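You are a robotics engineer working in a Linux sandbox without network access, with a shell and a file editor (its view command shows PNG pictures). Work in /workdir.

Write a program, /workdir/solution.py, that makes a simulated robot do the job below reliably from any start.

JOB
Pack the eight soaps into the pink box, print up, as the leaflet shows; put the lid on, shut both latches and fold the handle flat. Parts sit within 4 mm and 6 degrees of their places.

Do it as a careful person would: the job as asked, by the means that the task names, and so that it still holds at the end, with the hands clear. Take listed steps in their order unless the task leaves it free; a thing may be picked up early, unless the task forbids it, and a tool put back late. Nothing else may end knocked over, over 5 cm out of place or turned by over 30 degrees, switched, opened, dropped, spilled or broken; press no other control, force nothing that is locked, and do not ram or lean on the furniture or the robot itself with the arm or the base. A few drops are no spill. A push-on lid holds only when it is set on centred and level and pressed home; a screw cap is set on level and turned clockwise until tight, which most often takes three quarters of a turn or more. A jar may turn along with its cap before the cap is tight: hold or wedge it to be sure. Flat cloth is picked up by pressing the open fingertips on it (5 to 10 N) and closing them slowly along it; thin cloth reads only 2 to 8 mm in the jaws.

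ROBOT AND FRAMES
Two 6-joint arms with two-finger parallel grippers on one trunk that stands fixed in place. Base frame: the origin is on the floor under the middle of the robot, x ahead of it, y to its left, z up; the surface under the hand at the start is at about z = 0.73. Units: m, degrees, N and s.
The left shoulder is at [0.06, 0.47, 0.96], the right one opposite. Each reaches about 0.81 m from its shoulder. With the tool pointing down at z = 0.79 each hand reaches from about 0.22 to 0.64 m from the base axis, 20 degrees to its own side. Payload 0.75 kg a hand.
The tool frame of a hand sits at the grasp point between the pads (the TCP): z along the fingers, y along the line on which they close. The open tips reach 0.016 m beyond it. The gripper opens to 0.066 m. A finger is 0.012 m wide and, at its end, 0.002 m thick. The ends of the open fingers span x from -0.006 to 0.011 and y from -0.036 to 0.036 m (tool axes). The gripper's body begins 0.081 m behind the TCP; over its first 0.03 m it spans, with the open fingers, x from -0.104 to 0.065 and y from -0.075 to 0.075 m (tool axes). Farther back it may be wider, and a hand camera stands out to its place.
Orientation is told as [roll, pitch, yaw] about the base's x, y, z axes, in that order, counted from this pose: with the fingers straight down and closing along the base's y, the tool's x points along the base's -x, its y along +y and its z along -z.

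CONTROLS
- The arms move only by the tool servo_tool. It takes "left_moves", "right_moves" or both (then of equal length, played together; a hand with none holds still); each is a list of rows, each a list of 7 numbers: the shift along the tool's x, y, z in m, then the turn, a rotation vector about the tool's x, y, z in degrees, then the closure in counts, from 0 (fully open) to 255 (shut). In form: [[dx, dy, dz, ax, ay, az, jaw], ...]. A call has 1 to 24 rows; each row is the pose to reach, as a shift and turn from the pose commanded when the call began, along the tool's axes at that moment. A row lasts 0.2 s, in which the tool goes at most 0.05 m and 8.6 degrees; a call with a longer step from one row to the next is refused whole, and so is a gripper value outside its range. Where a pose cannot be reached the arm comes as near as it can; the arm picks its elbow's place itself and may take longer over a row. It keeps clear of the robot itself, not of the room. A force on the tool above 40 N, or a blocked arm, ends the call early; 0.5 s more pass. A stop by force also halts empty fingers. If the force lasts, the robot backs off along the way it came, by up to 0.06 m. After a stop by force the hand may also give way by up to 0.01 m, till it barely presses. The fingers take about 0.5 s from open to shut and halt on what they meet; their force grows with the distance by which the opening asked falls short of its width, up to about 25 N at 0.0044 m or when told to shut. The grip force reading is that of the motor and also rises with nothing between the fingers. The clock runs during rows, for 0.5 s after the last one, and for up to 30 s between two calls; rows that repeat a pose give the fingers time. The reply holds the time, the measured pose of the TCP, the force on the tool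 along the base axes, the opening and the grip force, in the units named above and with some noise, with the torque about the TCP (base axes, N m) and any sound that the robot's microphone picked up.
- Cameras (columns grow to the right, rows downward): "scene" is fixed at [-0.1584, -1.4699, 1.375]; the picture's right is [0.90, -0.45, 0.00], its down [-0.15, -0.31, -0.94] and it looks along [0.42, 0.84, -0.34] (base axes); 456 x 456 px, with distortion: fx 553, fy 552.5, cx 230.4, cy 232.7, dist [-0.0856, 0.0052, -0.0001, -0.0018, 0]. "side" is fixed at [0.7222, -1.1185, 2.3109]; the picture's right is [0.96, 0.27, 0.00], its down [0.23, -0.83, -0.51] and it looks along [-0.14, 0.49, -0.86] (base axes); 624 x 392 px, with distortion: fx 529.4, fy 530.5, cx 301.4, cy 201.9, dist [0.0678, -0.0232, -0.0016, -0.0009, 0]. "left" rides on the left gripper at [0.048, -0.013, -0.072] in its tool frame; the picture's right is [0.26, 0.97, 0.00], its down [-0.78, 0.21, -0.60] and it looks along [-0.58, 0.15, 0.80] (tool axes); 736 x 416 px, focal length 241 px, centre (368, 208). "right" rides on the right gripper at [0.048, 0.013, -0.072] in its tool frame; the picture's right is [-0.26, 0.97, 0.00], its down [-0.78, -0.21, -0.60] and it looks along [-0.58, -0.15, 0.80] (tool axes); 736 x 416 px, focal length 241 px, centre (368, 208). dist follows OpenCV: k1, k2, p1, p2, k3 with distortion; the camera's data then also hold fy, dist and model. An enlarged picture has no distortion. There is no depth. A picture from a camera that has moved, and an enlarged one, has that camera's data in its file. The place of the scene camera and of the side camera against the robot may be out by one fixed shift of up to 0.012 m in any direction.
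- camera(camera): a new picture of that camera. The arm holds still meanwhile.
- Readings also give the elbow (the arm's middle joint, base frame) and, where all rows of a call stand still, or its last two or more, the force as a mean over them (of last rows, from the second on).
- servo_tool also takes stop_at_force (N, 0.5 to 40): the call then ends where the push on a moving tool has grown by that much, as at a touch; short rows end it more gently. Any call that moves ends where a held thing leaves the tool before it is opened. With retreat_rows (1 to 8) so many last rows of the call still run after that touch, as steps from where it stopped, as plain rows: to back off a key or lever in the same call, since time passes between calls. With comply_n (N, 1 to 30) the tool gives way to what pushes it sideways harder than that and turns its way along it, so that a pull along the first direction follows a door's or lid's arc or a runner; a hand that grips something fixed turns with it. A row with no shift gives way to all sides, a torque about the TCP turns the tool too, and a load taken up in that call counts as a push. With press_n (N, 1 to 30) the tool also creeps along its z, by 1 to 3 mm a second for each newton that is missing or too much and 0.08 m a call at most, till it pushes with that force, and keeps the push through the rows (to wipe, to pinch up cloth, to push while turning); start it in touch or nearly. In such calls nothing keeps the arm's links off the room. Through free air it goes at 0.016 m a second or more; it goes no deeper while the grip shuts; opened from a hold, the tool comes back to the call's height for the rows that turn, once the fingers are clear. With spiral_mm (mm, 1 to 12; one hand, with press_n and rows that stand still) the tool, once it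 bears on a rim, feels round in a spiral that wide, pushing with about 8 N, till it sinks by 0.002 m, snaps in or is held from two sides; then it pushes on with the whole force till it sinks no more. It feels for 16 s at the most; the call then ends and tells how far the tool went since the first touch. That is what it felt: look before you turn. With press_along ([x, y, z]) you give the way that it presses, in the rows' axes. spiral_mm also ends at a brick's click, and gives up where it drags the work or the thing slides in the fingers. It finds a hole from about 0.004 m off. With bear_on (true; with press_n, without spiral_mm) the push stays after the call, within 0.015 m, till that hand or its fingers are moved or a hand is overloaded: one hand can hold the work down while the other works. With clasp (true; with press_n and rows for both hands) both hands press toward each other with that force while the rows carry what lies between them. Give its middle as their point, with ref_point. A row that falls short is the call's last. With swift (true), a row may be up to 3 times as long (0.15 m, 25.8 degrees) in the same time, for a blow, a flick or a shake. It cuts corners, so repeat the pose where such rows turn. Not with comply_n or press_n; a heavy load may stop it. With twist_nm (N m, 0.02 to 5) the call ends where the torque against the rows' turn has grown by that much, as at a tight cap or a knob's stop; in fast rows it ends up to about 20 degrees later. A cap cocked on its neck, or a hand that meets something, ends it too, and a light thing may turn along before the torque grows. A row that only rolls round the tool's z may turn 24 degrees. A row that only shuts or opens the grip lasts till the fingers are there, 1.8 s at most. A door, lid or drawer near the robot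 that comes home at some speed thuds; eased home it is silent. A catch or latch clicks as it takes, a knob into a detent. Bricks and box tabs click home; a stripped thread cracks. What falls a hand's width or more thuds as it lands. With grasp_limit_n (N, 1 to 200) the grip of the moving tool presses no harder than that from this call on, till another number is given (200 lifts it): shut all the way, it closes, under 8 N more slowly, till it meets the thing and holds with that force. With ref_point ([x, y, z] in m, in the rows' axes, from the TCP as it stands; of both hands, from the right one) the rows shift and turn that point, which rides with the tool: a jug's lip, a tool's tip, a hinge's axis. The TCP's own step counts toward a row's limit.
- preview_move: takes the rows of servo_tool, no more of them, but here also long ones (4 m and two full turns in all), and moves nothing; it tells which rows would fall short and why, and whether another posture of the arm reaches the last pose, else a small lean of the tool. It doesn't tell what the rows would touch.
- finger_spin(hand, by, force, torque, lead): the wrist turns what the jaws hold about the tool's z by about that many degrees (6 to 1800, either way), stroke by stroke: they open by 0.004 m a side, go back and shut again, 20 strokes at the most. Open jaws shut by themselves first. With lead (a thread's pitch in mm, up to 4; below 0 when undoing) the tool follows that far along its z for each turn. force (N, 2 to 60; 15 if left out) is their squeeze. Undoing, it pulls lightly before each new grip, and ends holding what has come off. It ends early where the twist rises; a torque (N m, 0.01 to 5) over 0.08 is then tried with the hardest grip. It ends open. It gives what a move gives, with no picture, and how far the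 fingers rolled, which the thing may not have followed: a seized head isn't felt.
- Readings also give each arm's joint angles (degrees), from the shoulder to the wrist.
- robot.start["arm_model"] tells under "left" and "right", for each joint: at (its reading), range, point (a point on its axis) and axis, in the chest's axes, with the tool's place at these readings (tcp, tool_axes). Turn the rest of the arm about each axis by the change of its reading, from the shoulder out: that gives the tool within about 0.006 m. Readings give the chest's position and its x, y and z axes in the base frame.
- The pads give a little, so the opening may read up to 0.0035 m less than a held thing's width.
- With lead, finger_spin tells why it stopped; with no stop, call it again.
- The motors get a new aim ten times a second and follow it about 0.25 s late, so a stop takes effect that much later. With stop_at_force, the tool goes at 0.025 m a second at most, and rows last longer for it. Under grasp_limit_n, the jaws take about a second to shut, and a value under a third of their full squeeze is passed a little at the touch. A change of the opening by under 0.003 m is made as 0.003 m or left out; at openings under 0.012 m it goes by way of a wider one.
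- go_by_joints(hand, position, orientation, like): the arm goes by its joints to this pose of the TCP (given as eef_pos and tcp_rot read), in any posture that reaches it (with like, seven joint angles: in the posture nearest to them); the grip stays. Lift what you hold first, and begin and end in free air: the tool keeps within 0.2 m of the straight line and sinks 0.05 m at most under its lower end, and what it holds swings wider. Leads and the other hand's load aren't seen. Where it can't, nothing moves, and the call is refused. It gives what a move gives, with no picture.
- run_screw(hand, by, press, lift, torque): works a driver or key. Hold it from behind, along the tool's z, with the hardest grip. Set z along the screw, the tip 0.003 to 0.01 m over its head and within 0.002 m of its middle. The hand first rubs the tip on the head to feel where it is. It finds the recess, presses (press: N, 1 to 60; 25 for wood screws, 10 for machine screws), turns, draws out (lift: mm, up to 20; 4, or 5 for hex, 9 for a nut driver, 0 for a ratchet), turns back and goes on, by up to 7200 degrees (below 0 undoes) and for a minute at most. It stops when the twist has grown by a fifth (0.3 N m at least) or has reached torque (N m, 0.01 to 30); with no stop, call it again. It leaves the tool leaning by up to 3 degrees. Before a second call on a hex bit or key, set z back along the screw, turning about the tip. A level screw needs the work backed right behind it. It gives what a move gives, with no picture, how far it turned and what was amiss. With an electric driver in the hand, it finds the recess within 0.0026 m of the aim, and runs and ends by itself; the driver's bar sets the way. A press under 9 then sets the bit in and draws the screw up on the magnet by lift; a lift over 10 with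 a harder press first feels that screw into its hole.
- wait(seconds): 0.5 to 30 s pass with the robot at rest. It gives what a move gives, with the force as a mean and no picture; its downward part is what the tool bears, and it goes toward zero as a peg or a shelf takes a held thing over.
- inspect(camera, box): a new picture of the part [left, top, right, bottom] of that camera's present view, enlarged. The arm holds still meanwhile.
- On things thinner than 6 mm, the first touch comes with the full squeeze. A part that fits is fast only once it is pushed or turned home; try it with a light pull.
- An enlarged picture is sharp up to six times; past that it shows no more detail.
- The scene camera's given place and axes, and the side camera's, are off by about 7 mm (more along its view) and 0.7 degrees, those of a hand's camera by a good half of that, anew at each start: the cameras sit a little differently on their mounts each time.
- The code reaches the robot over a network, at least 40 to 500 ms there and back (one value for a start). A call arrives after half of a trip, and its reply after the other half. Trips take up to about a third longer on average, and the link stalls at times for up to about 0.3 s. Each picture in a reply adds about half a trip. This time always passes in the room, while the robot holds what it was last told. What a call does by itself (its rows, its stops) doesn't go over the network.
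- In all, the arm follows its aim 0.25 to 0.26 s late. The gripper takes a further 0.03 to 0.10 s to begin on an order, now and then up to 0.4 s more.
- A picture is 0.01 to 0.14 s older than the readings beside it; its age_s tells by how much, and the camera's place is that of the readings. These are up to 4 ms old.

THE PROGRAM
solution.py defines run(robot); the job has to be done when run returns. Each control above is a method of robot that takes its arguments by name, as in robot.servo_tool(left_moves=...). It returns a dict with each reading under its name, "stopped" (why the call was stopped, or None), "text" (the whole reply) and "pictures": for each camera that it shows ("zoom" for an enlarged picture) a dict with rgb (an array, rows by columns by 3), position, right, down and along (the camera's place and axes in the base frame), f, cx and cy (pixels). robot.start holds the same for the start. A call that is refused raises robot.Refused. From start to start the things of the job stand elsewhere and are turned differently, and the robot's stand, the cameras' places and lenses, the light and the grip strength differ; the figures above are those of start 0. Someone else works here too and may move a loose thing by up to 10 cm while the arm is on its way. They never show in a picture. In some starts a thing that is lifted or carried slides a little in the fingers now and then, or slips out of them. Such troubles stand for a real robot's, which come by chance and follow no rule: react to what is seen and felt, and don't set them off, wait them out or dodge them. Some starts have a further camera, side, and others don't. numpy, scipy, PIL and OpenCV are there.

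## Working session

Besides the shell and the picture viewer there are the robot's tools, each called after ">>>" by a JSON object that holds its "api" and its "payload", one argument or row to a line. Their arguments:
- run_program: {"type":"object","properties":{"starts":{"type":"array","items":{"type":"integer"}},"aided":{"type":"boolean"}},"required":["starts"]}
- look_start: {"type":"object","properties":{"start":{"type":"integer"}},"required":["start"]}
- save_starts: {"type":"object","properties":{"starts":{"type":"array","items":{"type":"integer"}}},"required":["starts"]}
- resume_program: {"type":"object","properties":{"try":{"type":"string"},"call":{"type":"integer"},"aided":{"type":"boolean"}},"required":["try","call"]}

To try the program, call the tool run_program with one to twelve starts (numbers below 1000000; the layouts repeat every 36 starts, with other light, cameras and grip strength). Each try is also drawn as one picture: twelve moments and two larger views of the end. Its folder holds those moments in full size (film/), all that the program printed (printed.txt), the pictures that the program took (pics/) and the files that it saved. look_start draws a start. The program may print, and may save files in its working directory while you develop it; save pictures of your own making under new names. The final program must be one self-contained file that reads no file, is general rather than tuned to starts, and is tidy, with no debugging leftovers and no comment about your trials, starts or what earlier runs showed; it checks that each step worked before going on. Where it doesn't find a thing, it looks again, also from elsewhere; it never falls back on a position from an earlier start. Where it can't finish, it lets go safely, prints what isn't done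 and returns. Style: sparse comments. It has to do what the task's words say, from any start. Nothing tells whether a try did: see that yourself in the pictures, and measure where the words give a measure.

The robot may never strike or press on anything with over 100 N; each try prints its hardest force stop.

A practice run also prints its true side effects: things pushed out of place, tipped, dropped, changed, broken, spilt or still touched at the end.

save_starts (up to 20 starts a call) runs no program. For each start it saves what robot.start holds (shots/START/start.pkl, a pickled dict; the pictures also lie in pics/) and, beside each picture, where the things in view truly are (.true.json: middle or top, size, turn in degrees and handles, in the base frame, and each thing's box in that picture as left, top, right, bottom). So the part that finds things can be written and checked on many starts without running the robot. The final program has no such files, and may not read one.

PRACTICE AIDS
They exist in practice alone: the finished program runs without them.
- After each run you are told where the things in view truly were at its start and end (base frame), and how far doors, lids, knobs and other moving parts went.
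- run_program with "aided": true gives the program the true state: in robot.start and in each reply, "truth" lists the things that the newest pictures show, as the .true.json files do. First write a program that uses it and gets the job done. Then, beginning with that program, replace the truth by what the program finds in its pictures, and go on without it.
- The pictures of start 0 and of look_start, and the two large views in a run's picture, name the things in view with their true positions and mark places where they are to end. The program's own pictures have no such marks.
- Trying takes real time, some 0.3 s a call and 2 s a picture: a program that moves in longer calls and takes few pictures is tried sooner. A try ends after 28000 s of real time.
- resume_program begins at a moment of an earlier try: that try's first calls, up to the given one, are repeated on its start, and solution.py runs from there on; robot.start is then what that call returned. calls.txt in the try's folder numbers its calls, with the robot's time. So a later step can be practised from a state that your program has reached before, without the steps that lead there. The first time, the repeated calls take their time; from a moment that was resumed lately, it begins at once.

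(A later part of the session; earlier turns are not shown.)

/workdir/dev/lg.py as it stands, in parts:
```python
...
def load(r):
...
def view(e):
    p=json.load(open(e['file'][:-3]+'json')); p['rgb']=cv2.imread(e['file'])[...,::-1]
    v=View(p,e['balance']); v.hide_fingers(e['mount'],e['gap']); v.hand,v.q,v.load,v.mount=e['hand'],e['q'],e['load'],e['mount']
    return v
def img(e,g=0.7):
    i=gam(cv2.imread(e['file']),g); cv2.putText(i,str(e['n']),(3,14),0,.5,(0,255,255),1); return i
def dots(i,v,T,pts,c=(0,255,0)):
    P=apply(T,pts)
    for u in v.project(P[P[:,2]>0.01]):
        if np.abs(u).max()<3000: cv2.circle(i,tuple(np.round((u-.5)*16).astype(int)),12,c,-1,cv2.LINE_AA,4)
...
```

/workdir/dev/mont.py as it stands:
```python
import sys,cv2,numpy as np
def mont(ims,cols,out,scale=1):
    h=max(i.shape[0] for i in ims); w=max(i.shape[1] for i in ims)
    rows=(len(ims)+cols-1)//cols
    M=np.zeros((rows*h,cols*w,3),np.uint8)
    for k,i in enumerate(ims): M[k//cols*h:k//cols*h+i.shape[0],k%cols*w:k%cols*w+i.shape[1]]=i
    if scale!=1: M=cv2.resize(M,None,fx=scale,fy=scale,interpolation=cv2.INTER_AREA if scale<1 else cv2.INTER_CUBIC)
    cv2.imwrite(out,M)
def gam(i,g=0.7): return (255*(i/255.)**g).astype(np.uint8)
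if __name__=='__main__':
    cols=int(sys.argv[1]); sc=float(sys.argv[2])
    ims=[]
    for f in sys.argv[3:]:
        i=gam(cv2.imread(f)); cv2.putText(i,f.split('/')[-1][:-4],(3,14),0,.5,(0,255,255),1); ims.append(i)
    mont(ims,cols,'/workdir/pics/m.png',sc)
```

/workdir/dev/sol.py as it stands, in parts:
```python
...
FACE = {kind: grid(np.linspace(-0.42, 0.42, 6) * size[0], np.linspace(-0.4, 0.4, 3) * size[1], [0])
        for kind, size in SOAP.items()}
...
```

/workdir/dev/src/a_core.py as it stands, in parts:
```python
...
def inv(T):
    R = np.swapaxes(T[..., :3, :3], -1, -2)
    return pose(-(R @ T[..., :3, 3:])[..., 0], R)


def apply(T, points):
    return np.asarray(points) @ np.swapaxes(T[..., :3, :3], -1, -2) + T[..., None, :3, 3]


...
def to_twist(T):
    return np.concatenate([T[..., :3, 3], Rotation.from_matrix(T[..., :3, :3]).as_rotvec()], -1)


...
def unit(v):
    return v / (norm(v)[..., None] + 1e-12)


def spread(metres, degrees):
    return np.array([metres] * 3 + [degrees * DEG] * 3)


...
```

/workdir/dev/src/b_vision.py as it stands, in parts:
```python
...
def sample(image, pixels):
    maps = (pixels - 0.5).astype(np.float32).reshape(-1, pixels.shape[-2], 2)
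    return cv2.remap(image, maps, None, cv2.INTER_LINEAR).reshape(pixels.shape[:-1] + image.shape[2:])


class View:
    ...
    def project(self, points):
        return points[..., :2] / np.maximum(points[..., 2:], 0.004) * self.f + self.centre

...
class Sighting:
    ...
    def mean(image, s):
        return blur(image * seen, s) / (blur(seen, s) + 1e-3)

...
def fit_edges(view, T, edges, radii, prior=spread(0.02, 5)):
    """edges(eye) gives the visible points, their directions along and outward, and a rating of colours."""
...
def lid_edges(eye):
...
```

```bash
cd /workdir && cat dev/src/j_close.py dev/src/k_run.py dev/dbg.py dev/r1.py dev/r6.py dev/lg.py dev/build.py
```

```text
# ---------------------------------------------------------------- lid, latches and handle

LID_SEAT = 0.139
LATCH_HINGE = shift(0.158, 0, 0.126 - LID_SEAT)
HANDLE_HINGE, HANDLE_RADIUS = up(0.018), 0.0345
HANDLE = np.array([[side * x, 0, r] for side in (1, -1) for x, r in (
    (0.005, 0.0345), (0.015, 0.0345), (0.025, 0.0345), (0.035, 0.0338), (0.043, 0.031), (0.05, 0.026),
    (0.054, 0.019), (0.053, 0.012))])


class Stroke:
    """A fingertip's path at a latch: x outward from the hinge and z up, in mm, for a tool that leans inward."""

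    def __init__(self, lean, opening, finger, path):
        self.lean, self.opening, self.finger = lean, opening, finger
        self.path = shift(np.array(path)[:, 0] / 1000, 0, np.array(path)[:, 1] / 1000)

    def tools(self, hinge, swing, flip):
        """The tool along the path, swung in the plane of its pads."""
        square = turn('y', self.lean) @ DOWN @ turn('z', flip)
        swung = square @ turn('y', swing)
        aside = pose([0, -0.025 * swung[1, 2], 0] - 0.0045 * abs(np.sin(swing * DEG)) * square[:3, 2])
        tip = TIP @ shift(0, np.sign(square[2, 1]) * self.finger * self.opening / 2)
        return hinge @ self.path @ aside @ swung @ inv(tip)


# The upper finger drags the hanging flap out by its lip; then the lower one sweeps it up and pushes it shut.
PULL = Stroke(40, 0.03, 1, [(48, 28), (10, -13), (1, -25), (12, -26), (21, -20), (27, -11), (31, -3), (38, 28)])
SWEEP = Stroke(76, OPEN, -1, [(55, -26), (5, -33), (14, -22), (21, -10), (21, 6), (15, 16), (9, 19), (0, 19), (45, 22)])


def handle_angle(view, lid):
    """How far the handle leans from upright toward the lid's y: where the picture is darker than on both sides."""
    angles = np.arange(-94.0, 95, 2)
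    bar = view.project(apply(lid @ HANDLE_HINGE @ turn('x', -angles), HANDLE))
    along = np.concatenate([np.gradient(half, axis=1) for half in np.split(bar, 2, 1)], 1)
    across = unit(along)[..., ::-1] * [1, -1] * view.f / norm(lid[:3, 3])
    light = np.log(view.grey + 5)
    inner = np.mean([sample(light, bar + k * across) for k in (-0.0015, 0, 0.0015)], 0)
    outer = np.minimum(*(sample(light, bar + k * across) for k in (-0.007, 0.007)))
    score = (np.clip(outer - inner, -0.1, 0.4) * (sample(view.free, bar) > 0.99)).mean(1)
    return angles[score.argmax()] if score.max() > 0.06 else None


def tab_is_covered(view, lid):
    """Whether a latch's grey lip hides the white tab at the end of the lid toward its x."""
    ys = np.linspace(-0.02, 0.02, 9)
    tab, top = (view.project(apply(lid, grid(xs, ys, [z]))) for xs, z in (([0.158, 0.16], 0.01), ([0.143, 0.146], 0.0135)))
    shown = (sample(view.free, tab) > 0.99) & (sample(view.free, top) > 0.99)
    print('tab', shown.sum(), np.median((sample(view.grey, tab) / sample(view.grey, top))[shown]))  # DEBUG
    return shown.sum() > 5 and np.median((sample(view.grey, tab) / sample(view.grey, top))[shown]) < 0.8


class Closing(Packing):
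    def __init__(self, robot):
        super().__init__(robot)
        self.open_ends, self.folded = [-90, 90], False

    def lid_frame(self, end=90):
        """The lid's pose with x toward the robot's left (90) or right (-90)."""
        lid = self.pose(self.lid)
        return lid @ turn('z', 180 * (lid[1, 0] * end < 0))

    def put_lid(self):
        self.station_box()
        arm = self.take('right')
        if self.box not in self.look_in_box(arm).sightings:
            self.box.known = False
            raise Setback('the box is not where it was')
        arm = self.fetch('lid', LID_HOLDS)
        seat = max((self.pose(self.box) @ flat(0, 0, flip, LID_SEAT) for flip in (0, 180)),
                   key=lambda T: joint_margin(arm.joints_for(up(0.045) @ T @ inv(arm.grasp))))
        seat = inv(self.pose(self.box)) @ seat

        def over(height):
            return up(height) @ self.pose(self.box) @ seat @ inv(arm.grasp)

        arm.travel(over(0.045), self.layout())
        self.check_held(arm)
        arm.line(over(0.022), learn=True)
        arm.settle(over(0.015), arm.grasp)
        self.check_held(arm)
        arm.settle(over(0.013), arm.grasp)
        self.lower(arm, over(-0.003), arm.grasp, 0.004)
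        self.check_held(arm)
        lid = inv(self.pose(self.box)) @ arm.tool @ arm.grasp
        print('lid', (lid[:3, 3] * 1000).round(1), tilt_of(lid), arm.force)  # DEBUG
        if lid[2, 3] > LID_SEAT + 0.004:
            self.box.known = False
            raise Setback('the lid does not go down')
        self.lid.z, self.lid.packed = TABLE + LID_SEAT, True
        self.release(arm, 0.06)
        arm.opening = OPEN
        self.check_lid(self.look_in_box(arm, 0.25))

    def check_lid(self, view):
        """The lid has to be seen level at its seat's height."""
        if self.lid not in view.sightings:
            raise Setback('the lid is not seen on its seat')
        lid = inv(self.pose(self.box)) @ self.camera(view) @ view.sightings[self.lid].T  # DEBUG
        print('lid seen', (lid[:3, 3] * 1000).round(1), tilt_of(lid))  # DEBUG
        return view.sightings[self.lid].T

    def facing(self, hand, T, end):
        """A place from which the camera sees the lid from above with the tool turned as at T, or None."""
        arm, turned = self.arms[hand], pose(R=T[:3, :3])
        rays = unit(grid(np.arange(-0.9, 0.91, 0.1), [-0.42, -0.55], [1]))
        rays = rays[-(rays @ (turned @ arm.mount)[2, :3]) > 0.64]
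        rays = np.concatenate([0.28 * rays, 0.33 * rays])
        places = pose(apply(self.lid_frame(end), [[0.04, 0, 0.012]]) - apply(turned @ arm.mount, rays), T[:3, :3])
        q = arm.joints_for(places)
        usable = ((joint_margin(q) > 0) & (q[:, 2] > 13) & (places[:, 0, 3] > 0.2)
                  & (gaps(self.layout(), apply(places, gripper_points(OPEN))).min(1) > 0.02))
        return min(places[usable], key=lambda place: norm((place - T)[:3, 3])) if usable.any() else None

    def line_up(self, stroke, end):
        """Chooses an arm and its posture for a stroke, and looks at the lid from there."""
        layout = self.layout(self.box, self.lid)
        for swing, hand, flip in itertools.product((0, 10, -10, 20, -20, 32, -32, 45, -45), HANDS, (90, -90)):
            tools = stroke.tools(self.lid_frame(end) @ LATCH_HINGE, swing, -flip * np.sign(end))
            q = self.arms[hand].joints_for(tools)
            if joint_margin(q).min() < 3 or q[:, 2].min() < 17 or gaps(layout, apply(tools, gripper_points(OPEN))).min() < 0.015:
                continue
            place = self.facing(hand, tools[0], end)
            if place is not None:
                arm = self.take(hand)
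                arm.opening = stroke.opening
                arm.travel(place, self.layout())
                self.check_lid(self.observe(arm))
                print('stroke', hand, swing, flip, q[1])  # DEBUG
                return arm, stroke.tools(self.lid_frame(end) @ LATCH_HINGE, swing, -flip * np.sign(end)), place
        raise Setback('a latch is out of reach')

    def pull_latch(self, end):
        arm, tools, _ = self.line_up(PULL, end)
        arm.travel(tools[0], self.layout())
        arm.line(tools[1], learn=True)
        arm.settle(tools[1], across=0.001, upright=0.002)
        arm.line(*tools[2:], step=0.008)
        self.observe(arm); print('pulled', angles(arm))  # DEBUG

    def sweep_latch(self, end):
        """Gives whether the latch clicked, and whether it looks shut."""
        arm, tools, place = self.line_up(SWEEP, end)
        arm.travel(tools[0], self.layout())
        arm.line(tools[1], learn=True)
        arm.line(*tools[2:-2], step=0.008)
        for part in (0.6, 1.2, 1.8):
            if 'click' in arm.heard:
                break
            arm.line(between(tools[-3], tools[-2], [part])[0], step=0.008)
        clicked = 'click' in arm.heard
        arm.line(tools[-1])
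        arm.travel(place, self.layout())
        self.estimate.loosen(self.lid, (0.003, 0.003, 1))
        view = self.observe(arm)
        print('swept', clicked, part, angles(arm))  # DEBUG
        lid = self.check_lid(view)
        return clicked, tab_is_covered(view, lid @ inv(self.pose(self.lid)) @ self.lid_frame(end))

    def shut_latch(self):
        end = self.open_ends[0]
        self.pull_latch(end)
        clicked, covered = self.sweep_latch(end)
        if not (clicked and covered):
            covered = self.sweep_latch(end)[1]
        if not covered:
            raise Setback('a latch has not shut')
        self.open_ends.remove(end)

    def see_handle(self):
        arm, lid = self.take('right'), self.lid_frame()
        arm.opening = 0.03
        view = self.look_at(arm, lid[:3, 3] + [0, 0, 0.02], 0.26, [yaw_of(lid) - 75], (22, 32), (0, -0.5, 1))
        angle = handle_angle(view, self.check_lid(view) @ inv(self.pose(self.lid)) @ self.lid_frame())
        print('handle', angle, angles(arm))  # DEBUG
        if angle is None:
            raise Setback('the handle is not seen')
        return arm, angle

    def push_handle(self, arm, side, path, settle=False):
        """Leads both fingertips along a path: mm toward one side of the handle's hinge and over it."""
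        hinge, path = self.lid_frame() @ HANDLE_HINGE, np.array(path) / 1000
        for tilt in (0, 8, 16, 24):
            tools = hinge @ shift(0, side * path[:, 0], path[:, 1]) @ turn('z', -90) @ grip_pose(tilt, 0, 0)
            if arm.joints_for(tools)[:, 2].min() > 17:
                break
        arm.travel(up(0.03) @ tools[0], self.layout())
        arm.line(tools[0], learn=True)
        arm.settle(tools[0], across=0.001, upright=0.002)
        arm.line(*tools[1:], step=0.008)
        print('pushed', (arm.miss(tools[-1]) * 1000).round(1), arm.force)  # DEBUG
        arm.line(up(0.03) @ shift(*(tools[-2] - tools[-1])[:3, 3] / 2) @ tools[-1])

    def fold_handle(self):
        """The handle folds to one side only; a light nudge tells which."""
        arm, angle = self.see_handle()
        for nudge, side in itertools.product((7, 11), (-1, 1)):
            if abs(angle) < 5:
                self.push_handle(arm, side, [(-14, 28), (nudge - 7, 28)])
                angle = self.see_handle()[1]
        if abs(angle) < 5:
            raise Setback('the handle does not give')
        side = np.sign(angle)
        if abs(angle) < 45:
            self.push_handle(arm, side, [(-14, 28), (0, 27), (12, 21), (22, 12)])
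            angle = self.see_handle()[1]
        for depth in (0, -4, -8):
            if 45 <= abs(angle) < 84:
                reach, height = 34.5 * np.sin(abs(angle) * DEG), 34.5 * np.cos(angle * DEG)
                self.push_handle(arm, side, [(reach, height + 12), (33, height / 2), (34, depth)])
                angle = self.see_handle()[1]
        if abs(angle) < 84:
            raise Setback('the handle is not flat')
        self.folded = True


# ---------------------------------------------------------------- the job

class Job(Closing):
    def steps(self):
        """Each step's name, whether it is still to do, and the action that works on it."""
        return (('finding the things', not self.surveyed, self.survey),
                ('packing the soaps', not self.lid.packed and bool(self.unfinished_slots()), self.pack_next),
                ('putting the lid on', not self.lid.packed, self.put_lid),
                ('shutting the latches', bool(self.open_ends), self.shut_latch),
                ('folding the handle', not self.folded, self.fold_handle))

    def attempt(self, action):
        try:
            action()
            return True
        except (Setback, self.robot.Refused) as setback:
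            print('Setback:', setback)
            return False

    def work(self):
        setbacks = 0
        while setbacks < 6:
            actions = [action for _, to_do, action in self.steps() if to_do]
            if not actions:
                break
            if self.attempt(actions[0]):
                setbacks = 0
                checkpoint(self)  # DEBUG
            else:
                setbacks += 1
                any(self.attempt(self.recover) for _ in range(3))
        for arm in self.arms.values():
            self.attempt(lambda: arm.travel(PARKED[arm.hand], self.layout()))
        left = [name for name, to_do, _ in self.steps() if to_do]
        print('Not done: ' + ', '.join(left) if left else 'The box is packed and shut.')


def run(robot):
    Job(robot).work()
import pickle, time, traceback
np.set_printoptions(suppress=True, precision=4, linewidth=170)
LOG = []
class Spy:
    def __init__(s, r): s.r, s.start, s.Refused, s.n, s.truth = r, r.start, r.Refused, 0, {}
    def __getattr__(s, k):
        def f(**kw):
            rep = getattr(s.r, k)(**kw); s.n += 1
            for l in rep['text'].split('\n'):
                if any(w in l.lower() for w in ('reach', 'sound', 'hear', 'stopped', 'click', 'thud', 'slip', 'left the')): print(f'   [{s.n}] !', l[:200])
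            if rep.get('truth') and k == 'camera': s.truth = rep['truth']
            return rep
        return f
def report(job):
    for t in job.things + [job.leaflet]: print('  ', t.kind, t.known, job.estimate.x[t.slots].round(3), end=';')
    print()
_obs = Scene.observe
def observe(self, arm):
    v = _obs(self, arm)
    LOG.append(dict(n=arm.robot.n, hand=arm.hand, q=v.q, load=v.load, gap=arm.gap, mount=v.mount, balance=arm.balance, grasp=v.grasp, cam=self.camera(v), truth=arm.robot.truth,
                    poses=[(t.kind, self.pose(t), t.known) for t in self.things], seen=[(self.things.index(t), s.T, s.information, s.match, s.seen) for t, s in v.sightings.items()]))
    print(f'   [{arm.robot.n}] {arm.hand[0]} sees', ' '.join(f'{t.kind[0]}{s.match:.2f}' for t, s in v.sightings.items()), 'lost:' + ''.join(t.kind[0] for t in self.things if t.found and not t.known) if any(t.found and not t.known for t in self.things) else '',
          '' if not arm.held else 'NOT IN HAND' if v.grasp is None else f'tip in {arm.held.kind} {((inv(v.grasp) @ TIP)[:3, 3] * 1000).round(1)} {Rotation.from_matrix((inv(v.grasp) @ inv(DOWN))[:3, :3]).as_euler("xyz", degrees=True).round(1)}')
    return v
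Scene.observe = observe
def guarded(f):
    def run(robot):
        try: f(Spy(robot))
        except Exception: print(traceback.format_exc()[-900:])
        pickle.dump(LOG, open('log.pkl', 'wb'))
    return run
def true_off(job, index):
    tr = job.arms['right'].robot.truth
    if not tr: return None
    tr = tr if isinstance(tr, list) else tr.get('things', tr)
    mid = lambda t: np.array(t['centre'])
    yaw = lambda t: t['yaw']
    try:
        b = [t for t in tr if t['name'] == 'storage box'][0]
        B = flat(*mid(b)[:2], yaw(b)); B = B @ turn('z', 180 * ((inv(B) @ job.pose(job.box))[0, 0] < 0))
        S = B @ slot_pose(index); c = (S @ up(-SOAP[SLOTS[index][0]][2] / 2))[:3, 3]
        s = min((t for t in tr if t['name'] == 'soap pack'), key=lambda t: norm(mid(t) - c))
        return (S[:3, :3].T @ (mid(s) - c) * 1000).round(1), round(wrap(yaw(s) - yaw_of(S), 180), 1)
    except Exception as e: return repr(e)
def resumed(robot, path=None):
    st = dict(robot.wait(seconds=0.5))
    if path:
        import sys, types
        class U(pickle.Unpickler):
            def find_class(s, m, n): return globals()[n] if n in ('Job', 'Arm', 'Thing', 'Estimate', 'Scene') else super().find_class(m, n)
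        job = Job.__new__(Job); job.__dict__ = U(open(path, 'rb')).load()
        job.pose = job.estimate.pose; job.robot = robot
        for t in job.things + [job.leaflet]: t.name = NAMES[t.kind]
        for k, v in dict(surveyed=True, open_ends=[-90, 90], folded=False, tries=[0] * 8).items(): job.__dict__.setdefault(k, v)
        for a in job.arms.values(): a.robot = robot; a.read(st)
        return job
    st['pictures'] = {h: robot.camera(camera=h)['pictures'][h] for h in HANDS}
    robot.start = st
    return Job(robot)
def save(job, name='state.pkl'):
    import sys, types
    m = sys.modules.setdefault(Job.__module__, types.ModuleType(Job.__module__))
    for c in (Job, Arm, Thing, Estimate): setattr(m, c.__name__, c)
    rs = [a.robot for a in job.arms.values()]
    for a in job.arms.values(): a.robot = None; a.reply = None
    pickle.dump({k: v for k, v in job.__dict__.items() if k not in ('pose', 'robot')}, open(name, 'wb'))
    for a, r in zip(job.arms.values(), rs): a.robot = r
def zoom(job, arm, point, k=4):
    v = arm.picture() if False else None
    cam = arm.tool @ arm.mount; P = apply(inv(cam), [point])[0]; u = P[:2] / P[2] * 241.3 + [368, 208]
    w, h = 368 / k, 208 / k; u = np.clip(u, [w, h], [736 - w, 416 - h])
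    p = arm.robot.inspect(camera=arm.hand, box=[int(x) for x in (u[0] - w, u[1] - h, u[0] + w, u[1] + h)])['pictures']['zoom']
    LOG.append(dict(n=arm.robot.n, hand=arm.hand, cam=cam, zoom=(p['f'], p['cx'], p['cy']), poses=[(t.kind, job.pose(t), t.known) for t in job.things], q=arm.q, zaxes=camera_place(p), given=forward(arm.hand, arm.q) @ arm.given_mount))
    print('zoom', arm.robot.n)
def angles(arm):
    tr = arm.robot.truth; tr = tr if isinstance(tr, list) else tr.get('things', [])
    return [(t['name'].split()[-2][0] + t['name'].split()[-1][0], t['now']) for t in tr if 'now' in t] + [t['centre'][:2] + [t['yaw']] for t in tr if t['name'] == 'storage box']
def checkpoint(job):
    n = job.robot.n; save(job, f's{n}.pkl'); print('-- checkpoint', n, 'cpu', round(time.process_time()), 'wall', round(time.time() - T0))
T0 = time.time()
@guarded
def run(robot):
    Job(robot).work()
@guarded
def run(robot):
    job = resumed(robot, '/workdir/runs/013_start4/on.pkl')
    job.lid.z = TABLE + 0.139
    job.work()
import sys,os,pickle,glob,json
sys.path.insert(0,'/workdir/dev')
from sol import *
from mont import mont,gam
np.set_printoptions(suppress=True, precision=4, linewidth=170)
def rundir(r): return glob.glob(f'/workdir/runs/{r}*')[0]
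def load(r):
    d=rundir(r); L=pickle.load(open(d+'/log.pkl','rb'))
    calls=[l.split() for l in open(d+'/calls.txt') if l[0].isdigit()]
    cams=[int(c[0]) for c in calls if c[3] in('camera','inspect')]
    files=sorted((f for f in glob.glob(d+'/pics/*.png') if not os.path.basename(f).startswith('000')),key=lambda f:int(os.path.basename(f).split('_')[0]))
    m=dict(zip(cams[::-1],files[::-1])); off=0
    off=cams[-1]-max(e['n'] for e in L) if int(calls[-1][0])>L[-1]['n']+60 else 0
    for e in L: e['file']=m.get(e['n']+off)
    return {e['n']:e for e in L}
def view(e):
    p=json.load(open(e['file'][:-3]+'json')); p['rgb']=cv2.imread(e['file'])[...,::-1]
    v=View(p,e['balance']); v.hide_fingers(e['mount'],e['gap']); v.hand,v.q,v.load,v.mount=e['hand'],e['q'],e['load'],e['mount']
    return v
def img(e,g=0.7):
    i=gam(cv2.imread(e['file']),g); cv2.putText(i,str(e['n']),(3,14),0,.5,(0,255,255),1); return i
def dots(i,v,T,pts,c=(0,255,0)):
    P=apply(T,pts)
    for u in v.project(P[P[:,2]>0.01]):
        if np.abs(u).max()<3000: cv2.circle(i,tuple(np.round((u-.5)*16).astype(int)),12,c,-1,cv2.LINE_AA,4)
if __name__=='__main__':
    L=load(sys.argv[1]); mont([img(L[int(n)]) for n in sys.argv[4:]],int(sys.argv[2]),'/workdir/pics/m.png',float(sys.argv[3]))
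import sys,os,textwrap,base64
os.chdir('/workdir')
def prints():
    s='# Grey pictures of the printed faces, 1 mm a pixel (JPEG).\nPRINT_PICTURES = {\n'
    for k in('red','green','cream'):
        t=base64.b64encode(open(f'dev/print_{k}.jpg','rb').read()).decode()
        s+=f"    '{k}': (\n"+''.join(f"        '{t[i:i+108]}'\n" for i in range(0,len(t),108))+'    ),\n'
    return s+'}\n\n'
def source(*extra):
    fs=sorted(os.listdir('dev/src')); fs=[f for f in fs if f.endswith('.py')]
    s=open('dev/src/'+fs[0]).read()+prints()+''.join(open('dev/src/'+f).read() for f in fs[1:])
    return s.rstrip()+'\n'+''.join('\n\n'+open(e).read() for e in extra)
if __name__=='__main__':
    open('solution.py','w').write(source(*sys.argv[1:])); open('dev/sol.py','w').write(source())
```

```bash
cd /workdir && cat runs/017*/printed.txt | head -80; python dev/lg.py 017 2 1 5 8 11 16 19
```

```text
   [5] r sees   
Setback: the lid is not seen on its seat
   [8] r sees   
Setback: the lid is not seen on its seat
   [11] r sees l1.00  
lid seen [  3.3   0.2 140.2] 0.503294661876546
stroke right 0 90 [-12.5102  39.5945  70.1569  37.9868  82.8161 146.3734]
   [16] r sees   
pulled [('ll', 168.0), ('ch', 81.4), [0.468, -0.27, 104.0]]
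   [19] r sees   
Setback: the lid is not seen on its seat
   [22] r sees   
Setback: the lid is not seen on its seat
   [25] r sees   
Setback: the lid is not seen on its seat
   [28] r sees   
Setback: the lid is not seen on its seat
Not done: shutting the latches, folding the handle
```

View /workdir/pics/m.png

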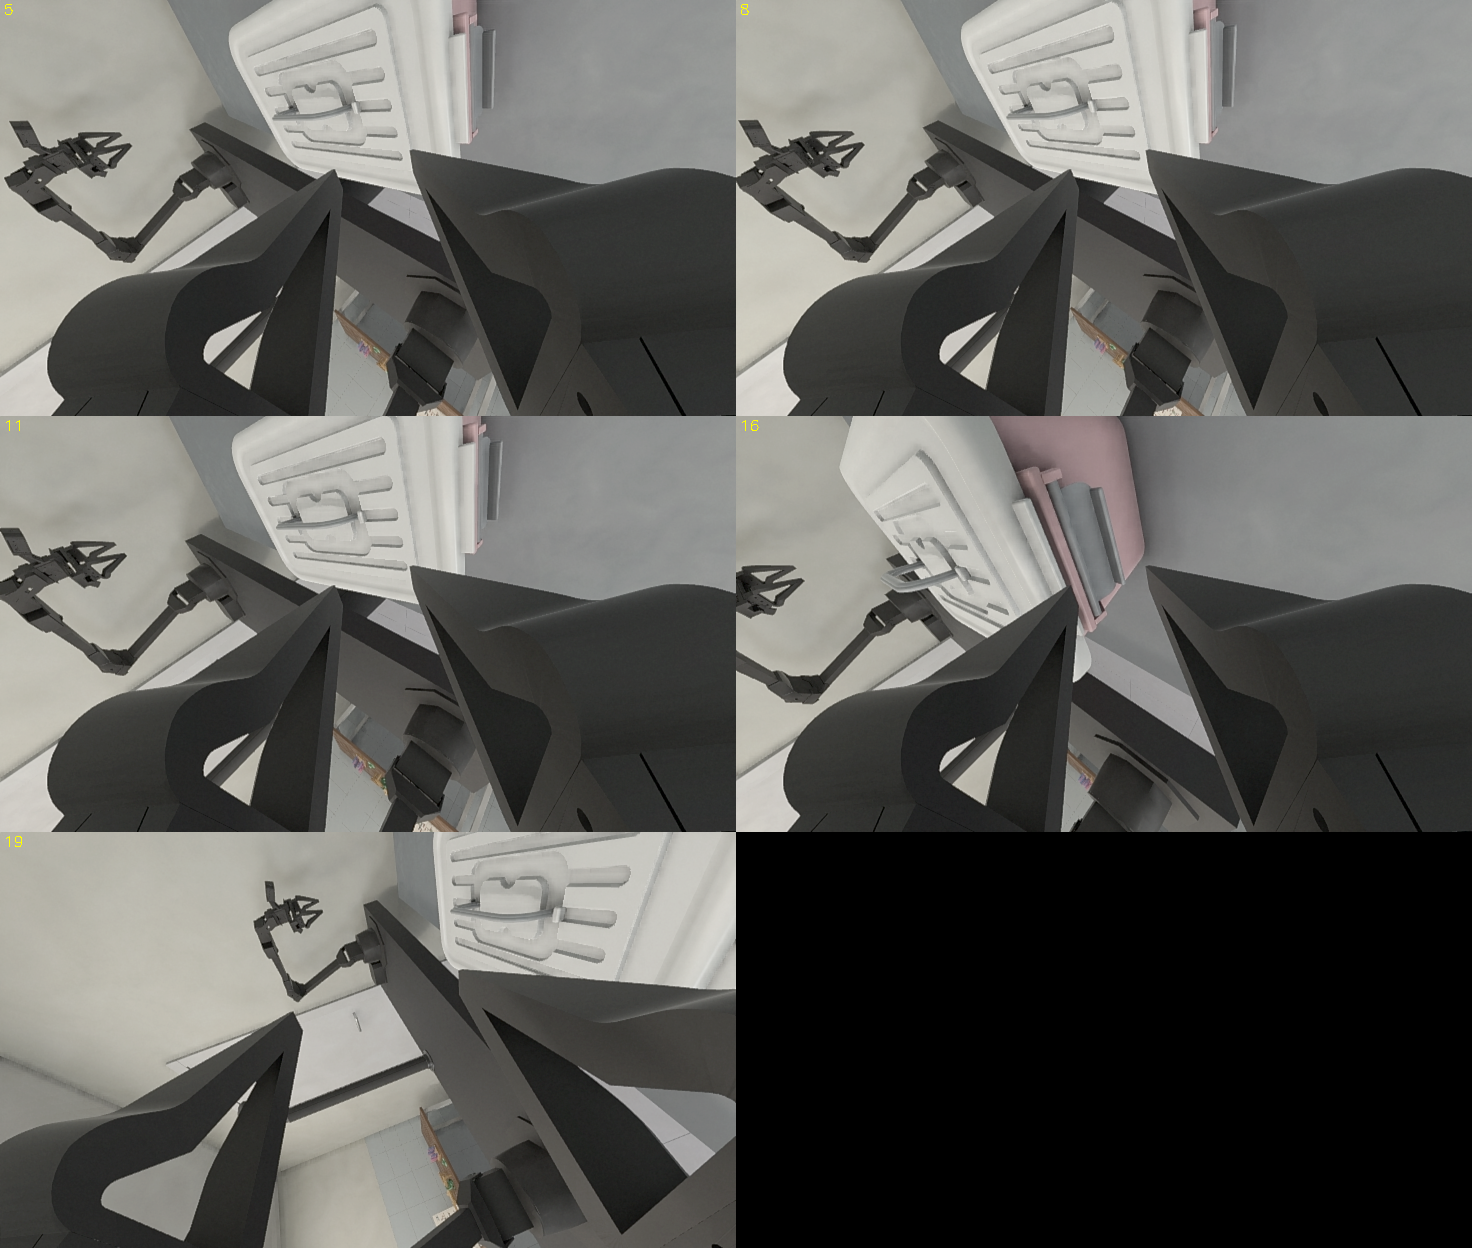

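```bash
cd /workdir && cat > dev/t17.py <<'EOF'
from lg import *
L=load('017')
ims=[]
for n in (5,8,11,16,19):
    e=L[n]; v=view(e); lid=e['poses'][1][1]; T=inv(e['cam'])@lid
    pts=apply(lid,FACE['lid']); loc=apply(inv(e['cam']),pts); rays=e['cam'][:3,3]-pts
    print(n,'free',(sample(v.free,v.project(loc))>.99).mean(),'elev',(unit(rays)[:,2]>0.42).mean(), 'cam in lid',inv(T)[:3,3])
    i=img(e); dots(i,v,T,lid_edges(inv(T)[:3,3])[0],(0,0,255))
    for radii in((6,4,3,3),(12,8,6,4,3,3),(24,16,12,8,6,4,3,3)):
        s=fit_edges(v,T,lid_edges,radii)
        if s: print('  ',radii[0],round(s.match,2),round(s.seen,2),(to_twist(inv(T)@s.T)/spread(.001,1)).round(1))
    if s: dots(i,v,s.T,lid_edges(inv(s.T)[:3,3])[0])
    ims.append(i)
mont(ims,2,'/workdir/pics/m.png',1)
EOF
cd dev && python t17.py; ls ../runs; cat r4.py r5.py 2>/dev/null | head -90
```

```text
5 free 0.6 elev 0.7 cam in lid [0.2508 0.0581 0.1874]
   6 0.94 0.52 [ 8.1  3.6  0.2  1.1  0.2 -0.4]
   12 0.94 0.52 [ 8.1  3.6  0.2  1.1  0.2 -0.4]
   24 0.94 0.52 [ 8.1  3.6  0.2  1.1  0.2 -0.4]
8 free 0.65 elev 0.7 cam in lid [0.2457 0.0584 0.1841]
   6 0.93 0.5 [ 7.6  3.6  0.5  1.1  0.1 -0.4]
   12 0.93 0.5 [ 7.6  3.7  0.5  1.1  0.1 -0.3]
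   24 0.93 0.5 [ 7.6  3.7  0.6  1.1  0.1 -0.3]
11 free 0.6 elev 0.9 cam in lid [0.2423 0.0564 0.1978]
   6 1.0 0.52 [3.6 0.  1.1 0.5 0.  0.1]
   12 1.0 0.52 [3.5 0.1 1.1 0.5 0.  0.1]
   24 1.0 0.52 [3.6 0.1 1.1 0.5 0.  0.1]
16 free 0.55 elev 0.0 cam in lid [0.2704 0.0445 0.0679]
   6 0.89 0.45 [ 0.2 -0.9 -0.3  0.5  0.6  0.1]
   12 0.89 0.45 [ 0.2 -0.9 -0.3  0.5  0.6  0.1]
   24 1.0 0.47 [ 8.5 -1.4  0.   0.6  0.8  0.3]
19 free 0.3 elev 1.0 cam in lid [0.2409 0.0683 0.2049]
002_start1
004_start0
005_start0
006_start0
007_start16
007_start20
007_start4
008_start4
009_start0
010_start4
011_start4
012_start0
012_start1
013_start4
014_start4
015_start4
016_start4
017_start4
def flap(angle, u, w):
    return (turn('y', angle) @ shift(u, 0, w))[:3, 3]
@guarded
def run(robot):
    job = resumed(robot, '/workdir/runs/013_start4/on.pkl')
    job.lid.z = TABLE + 0.139
    arm = job.take('right')
    def hinge():
        L = job.pose(job.lid)
        return flat(*L[:2, 3], wrap(yaw_of(L) - 90, 180) - 90) @ shift(0.158, 0, 0.126)
    def tool(p, lean, gap):
        R = turn('y', lean) @ DOWN @ turn('z', FLIP)
        upper = -np.sign(R[0, 1]) if lean < 80 else np.sign(R[2, 1])
        return hinge() @ shift(*p) @ R @ inv(TIP @ shift(0, upper * gap / 2))
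    def look(lean):
        T = tool((0, 0, 0), lean, 0); T[:3, 3] = 0
        T[:3, 3] = apply(hinge(), [[-0.11, 0, 0.025]])[0] - apply(T @ arm.mount, [unit(np.array([-0.0, -0.42, 1])) * 0.29])[0]
        print('look q', arm.joints_for(T), gaps(job.layout(), apply(T, arm.points())))
        arm.travel(T, job.layout()); a = arm.tool; job.observe(arm); print('corr', to_twist(inv(a) @ arm.tool) / spread(.001, 1))
    def say(tag, T):
        job.observe(arm); print(tag, (hinge()[:3, :3].T @ arm.miss(T) * 1000).round(1), arm.force, angles(arm))
    best = {}
    for FLIP in (90, -90): best[FLIP] = joint_margin(arm.joints_for(tool((0, 0, 0), 35, 0))); print(arm.joints_for(tool((0, 0, 0), 35, 0)))
    FLIP = max(best, key=best.get)
    arm.opening = 0.03
    look(35); arm.fingers(0.03)
    c = flap(168, 3, 0.0) * 0 + flap(168, 0.003, 0.023); back = np.array([np.sin(35 * DEG), 0, np.cos(35 * DEG)])
    T = tool(c + 0.06 * back + [0.01, 0, 0], 35, arm.gap); arm.travel(T, job.layout()); say('hover', T)
    T = tool(c + 0.012 * back, 35, arm.gap); arm.line(T, learn=True); arm.settle(T, across=0.001, upright=0.002); say('near', T)
    T = tool(c - 0.002 * back, 35, arm.gap); arm.line(T, step=0.008); say('in', T)
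    for a in (150, 130, 110, 90):
        T = tool(flap(a, 0.002, 0.028), 35, arm.gap); arm.line(T, step=0.008); say(f'arc {a}', T)
    T = shift(z=0.03) @ T; arm.line(T, step=0.008); say('out', T)
    arm.fingers(0)
    save(job, 'half.pkl')
def flap(angle, u, w):
    return (turn('y', angle) @ shift(u, 0, w))[:3, 3]
@guarded
def run(robot):
    job = resumed(robot, '/workdir/runs/015_start4/half.pkl')
    job.lid.z = TABLE + 0.139
    arm = job.take('right')
    def hinge():
        L = job.pose(job.lid)
        return flat(*L[:2, 3], wrap(yaw_of(L) - 90, 180) - 90) @ shift(0.158, 0, 0.126)
    def tool(p, lean, gap):
        R = turn('y', lean) @ DOWN @ turn('z', FLIP)
        upper = -np.sign(R[0, 1]) if lean < 80 else np.sign(R[2, 1])
        return hinge() @ shift(*p) @ R @ inv(TIP @ shift(0, upper * gap / 2))
    def look(lean):
        T = tool((0, 0, 0), lean, 0); T[:3, 3] = 0
        T[:3, 3] = apply(hinge(), [[-0.11, 0, 0.025]])[0] - apply(T @ arm.mount, [unit(np.array([-0.0, -0.42, 1])) * 0.29])[0]
        print('look q', arm.joints_for(T), gaps(job.layout(), apply(T, arm.points())))
        arm.travel(T, job.layout()); a = arm.tool; job.observe(arm); print('corr', to_twist(inv(a) @ arm.tool) / spread(.001, 1))
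    def say(tag, T):
        job.observe(arm); print(tag, (hinge()[:3, :3].T @ arm.miss(T) * 1000).round(1), arm.force, angles(arm))
    FLIP = -90; LEAN = 68
    look(LEAN)
    T = tool((0.06, 0, -0.02), LEAN, 0); arm.travel(T, job.layout()); say('hover', T)
    T = tool((0.014, 0, -0.036), LEAN, 0); arm.line(T, learn=True); say('under', T)
    for a in (110, 80, 50, 25):
        T = tool(flap(a, 0.012, 0.021), LEAN, 0); arm.line(T, step=0.008); say(f'arc {a}', T)
    for x in (0.012, 0.006, 0.0, -0.006, -0.012, -0.018):
        T = tool((x, 0, 0.023), LEAN, 0); arm.line(T, step=0.008); say(f'push {x}', T)
        if 'click' in arm.heard: break
    T = tool((0.05, 0, 0.04), LEAN, 0); arm.line(T, step=0.008); say('out', T)
    look(LEAN); zoom(job, arm, hinge()[:3, 3] + [0, 0, 0.02], 4)
    look(20); zoom(job, arm, hinge()[:3, 3] + [0, 0, 0.02], 4)
    save(job, 'one.pkl')
```

View /workdir/pics/m.png

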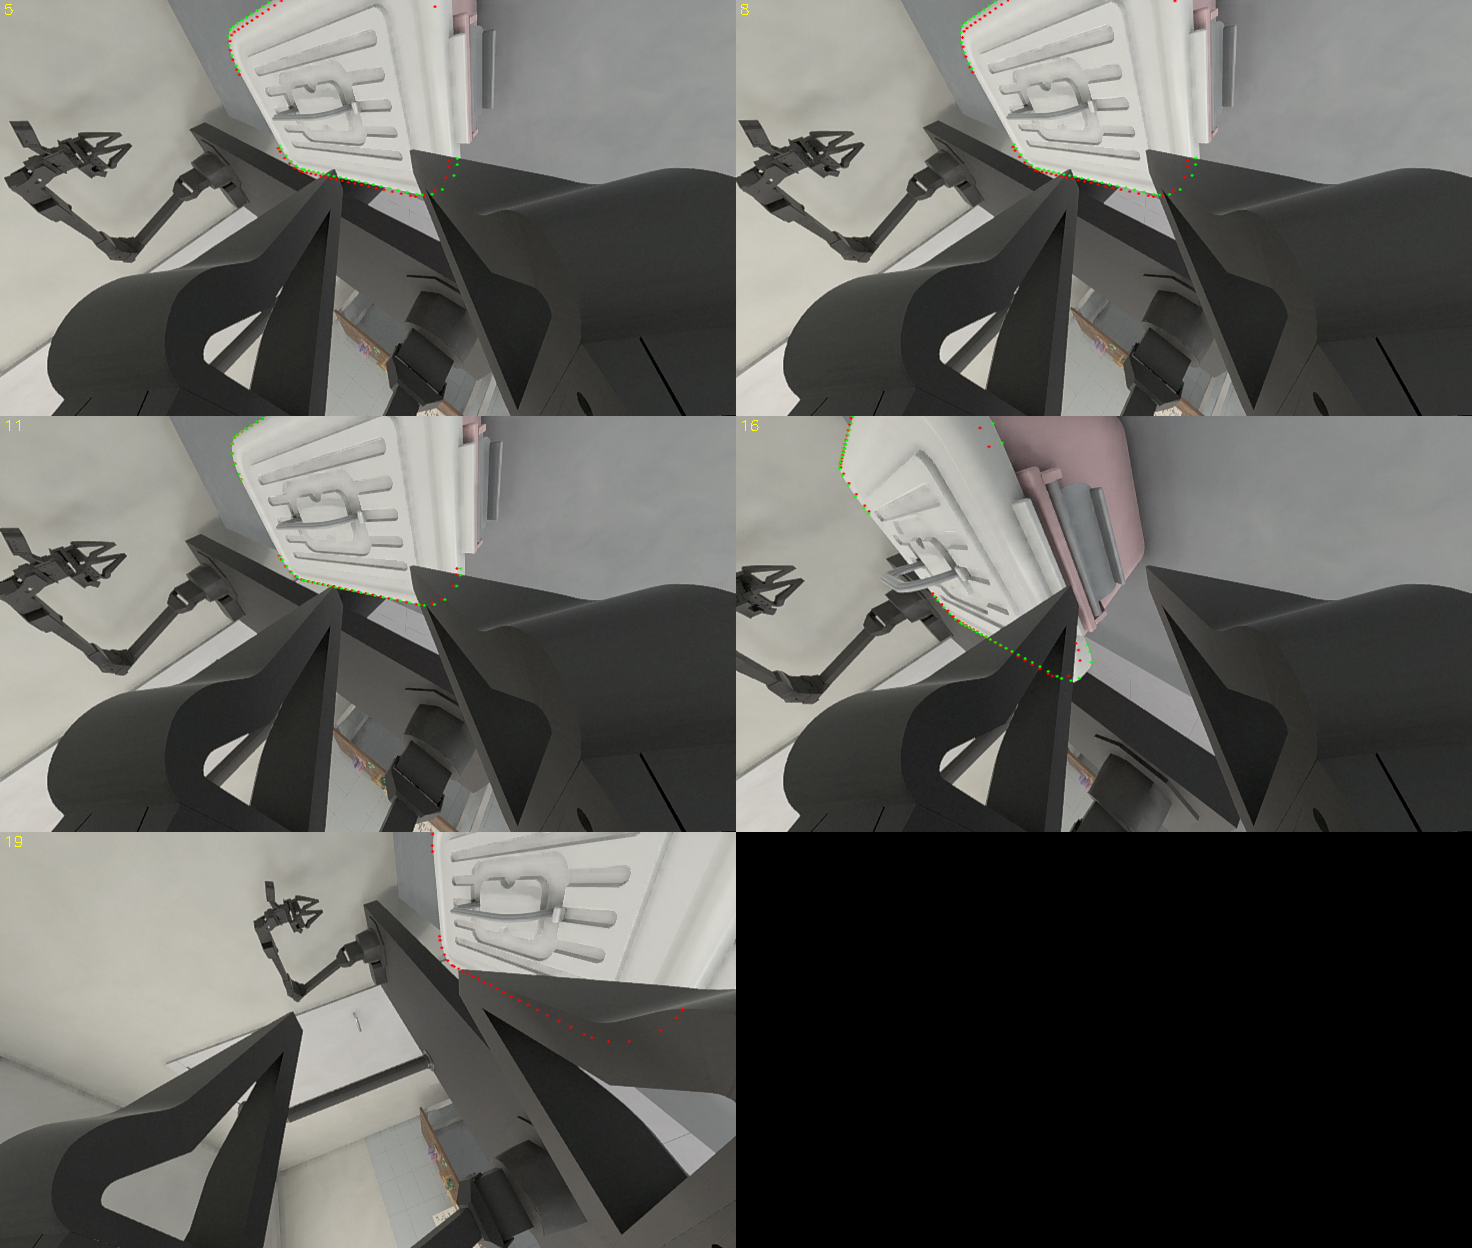

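```bash
cd /workdir && cat runs/015*/printed.txt | cut -c1-200; cat runs/016*/printed.txt | cut -c1-200; cat > dev/t18.py <<'EOF'
from lg import *
A=load('015');B=load('016')
print(list(A),list(B))
a=list(A);b=list(B)
mont([img(A[a[i]]) for i in (0,1,2,-1)]+[img(B[b[i]]) for i in (0,1,-5,-3)],2,'/workdir/pics/m.png',1)
EOF
cd dev; python t18.py
```

```text
[ -8.7455  45.5289  73.761   35.0346  79.8829 151.1497]
[ -9.2362  44.1918  72.3105  36.4323  79.6271 -29.4081]
look q [ -9.8248  58.4471  58.4736  36.5432 103.1085 -14.4619] [0.1509 0.1398 0.3801]
   [3] r sees l0.92  
corr [ 0.5589  3.039   2.3926 -0.6793  0.1764  0.1422]
   [6] r sees   
hover [-2.8 -0.7 -6.3] [0.  0.4 0.9] [('ll', 167.9), ('ch', 81.4), [0.468, -0.27, 104.0]]
   [11] r sees   
near [-0.4  0.   0.7] [ 4.2 -1.1 -1.6] [('ll', 167.9), ('ch', 81.4), [0.468, -0.27, 104.0]]
   [13] r sees   
in [ 4.5 -0.1  2. ] [ 2.6 -3.8  5.6] [('ll', 168.0), ('ch', 81.4), [0.468, -0.27, 104.0]]
   [15] r sees   
arc 150 [1.1 3.  4.6] [-5.8  1.1  1.4] [('ll', 147.3), ('ch', 81.4), [0.468, -0.27, 104.0]]
   [17] r sees   
arc 130 [0.  4.  4.3] [-4.4  3.   0.5] [('ll', 126.0), ('ch', 81.4), [0.468, -0.27, 104.0]]
   [19] r sees   
arc 110 [-3.3 -4.1 -0.6] [ 4.5  0.7 -2.5] [('ll', 121.8), ('ch', 81.3), [0.468, -0.27, 104.0]]
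   [21] r sees   
arc 90 [3.4 2.2 5.9] [-0.3 -0.2 -2.1] [('ll', 106.7), ('ch', 81.3), [0.468, -0.27, 104.0]]
   [23] r sees   
out [2.6 2.4 5.9] [ 0.5 -0.6 -1.1] [('ll', 106.7), ('ch', 81.3), [0.468, -0.27, 104.0]]
saved half.pkl at call 24
look q [-24.5542  34.0529  51.4392  58.0344 115.7368 -28.0928] [0.111  0.0989 0.4221]
   [3] r sees   
corr [-0.0319 -0.0234  0.0038 -0.0642 -0.0537 -0.0209]
   [5] r sees   
hover [ 2.1  4.3 -1.5] [-6.   2.7  1.5] [('ll', 106.7), ('ch', 81.3), [0.468, -0.27, 104.0]]
   [7] r sees   
under [ 0.5  2.3 -4.6] [ 5.3 -1.3 -3.4] [('ll', 106.7), ('ch', 81.3), [0.468, -0.27, 104.0]]
   [9] r sees   
arc 110 [ 3.2 -5.2 -4. ] [ 7.1 -6.1 -4.6] [('ll', 76.5), ('ch', 81.3), [0.465, -0.268, 103.0]]
   [11] r sees   
arc 80 [-3.7 -6.5 -5.4] [-0.4 -3.3 -2.5] [('ll', 58.5), ('ch', 81.3), [0.464, -0.267, 103.0]]
   [13] r sees   
arc 50 [-4.4 -4.7 -3.9] [ 1.4  0.1 -2.4] [('ll', 34.7), ('ch', 81.3), [0.464, -0.267, 103.0]]
   [15] r sees   
arc 25 [-2.8 -1.3 -3.2] [ 5.3 -2.1 -2. ] [('ll', 14.7), ('ch', 81.3), [0.464, -0.267, 103.0]]
   [16] ! heard: click
   [17] r sees   
push 0.012 [ 0.7 -2.1 -7. ] [ 6.1 -5.7 -6.2] [('ll', -0.0), ('ch', 81.3), [0.464, -0.267, 103.0]]
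   [19] r sees   
out [-2.9 -4.3  5. ] [-5.5  2.   0.7] [('ll', 0.0), ('ch', 81.3), [0.464, -0.268, 102.0]]
look q [-24.5387  34.0736  51.4981  58.0316 115.7196 -28.1088] [0.111  0.0989 0.4221]
   [21] r sees   
corr [-0.0331  0.0325  0.2103 -0.0997  0.0268 -0.0387]
zoom 22
look q [ 1.2338 64.222  57.7952 23.1628 99.7997 -4.5996] [0.1874 0.1509 0.3491]
   [24] r sees l1.00  
corr [-2.3076 -1.8079 -0.4169  0.1969  0.0015  0.0462]
zoom 25
saved one.pkl at call 25
[3, 6, 11, 13, 15, 17, 19, 21, 23] [3, 5, 7, 9, 11, 13, 15, 17, 19, 21, 22, 24, 25]
```

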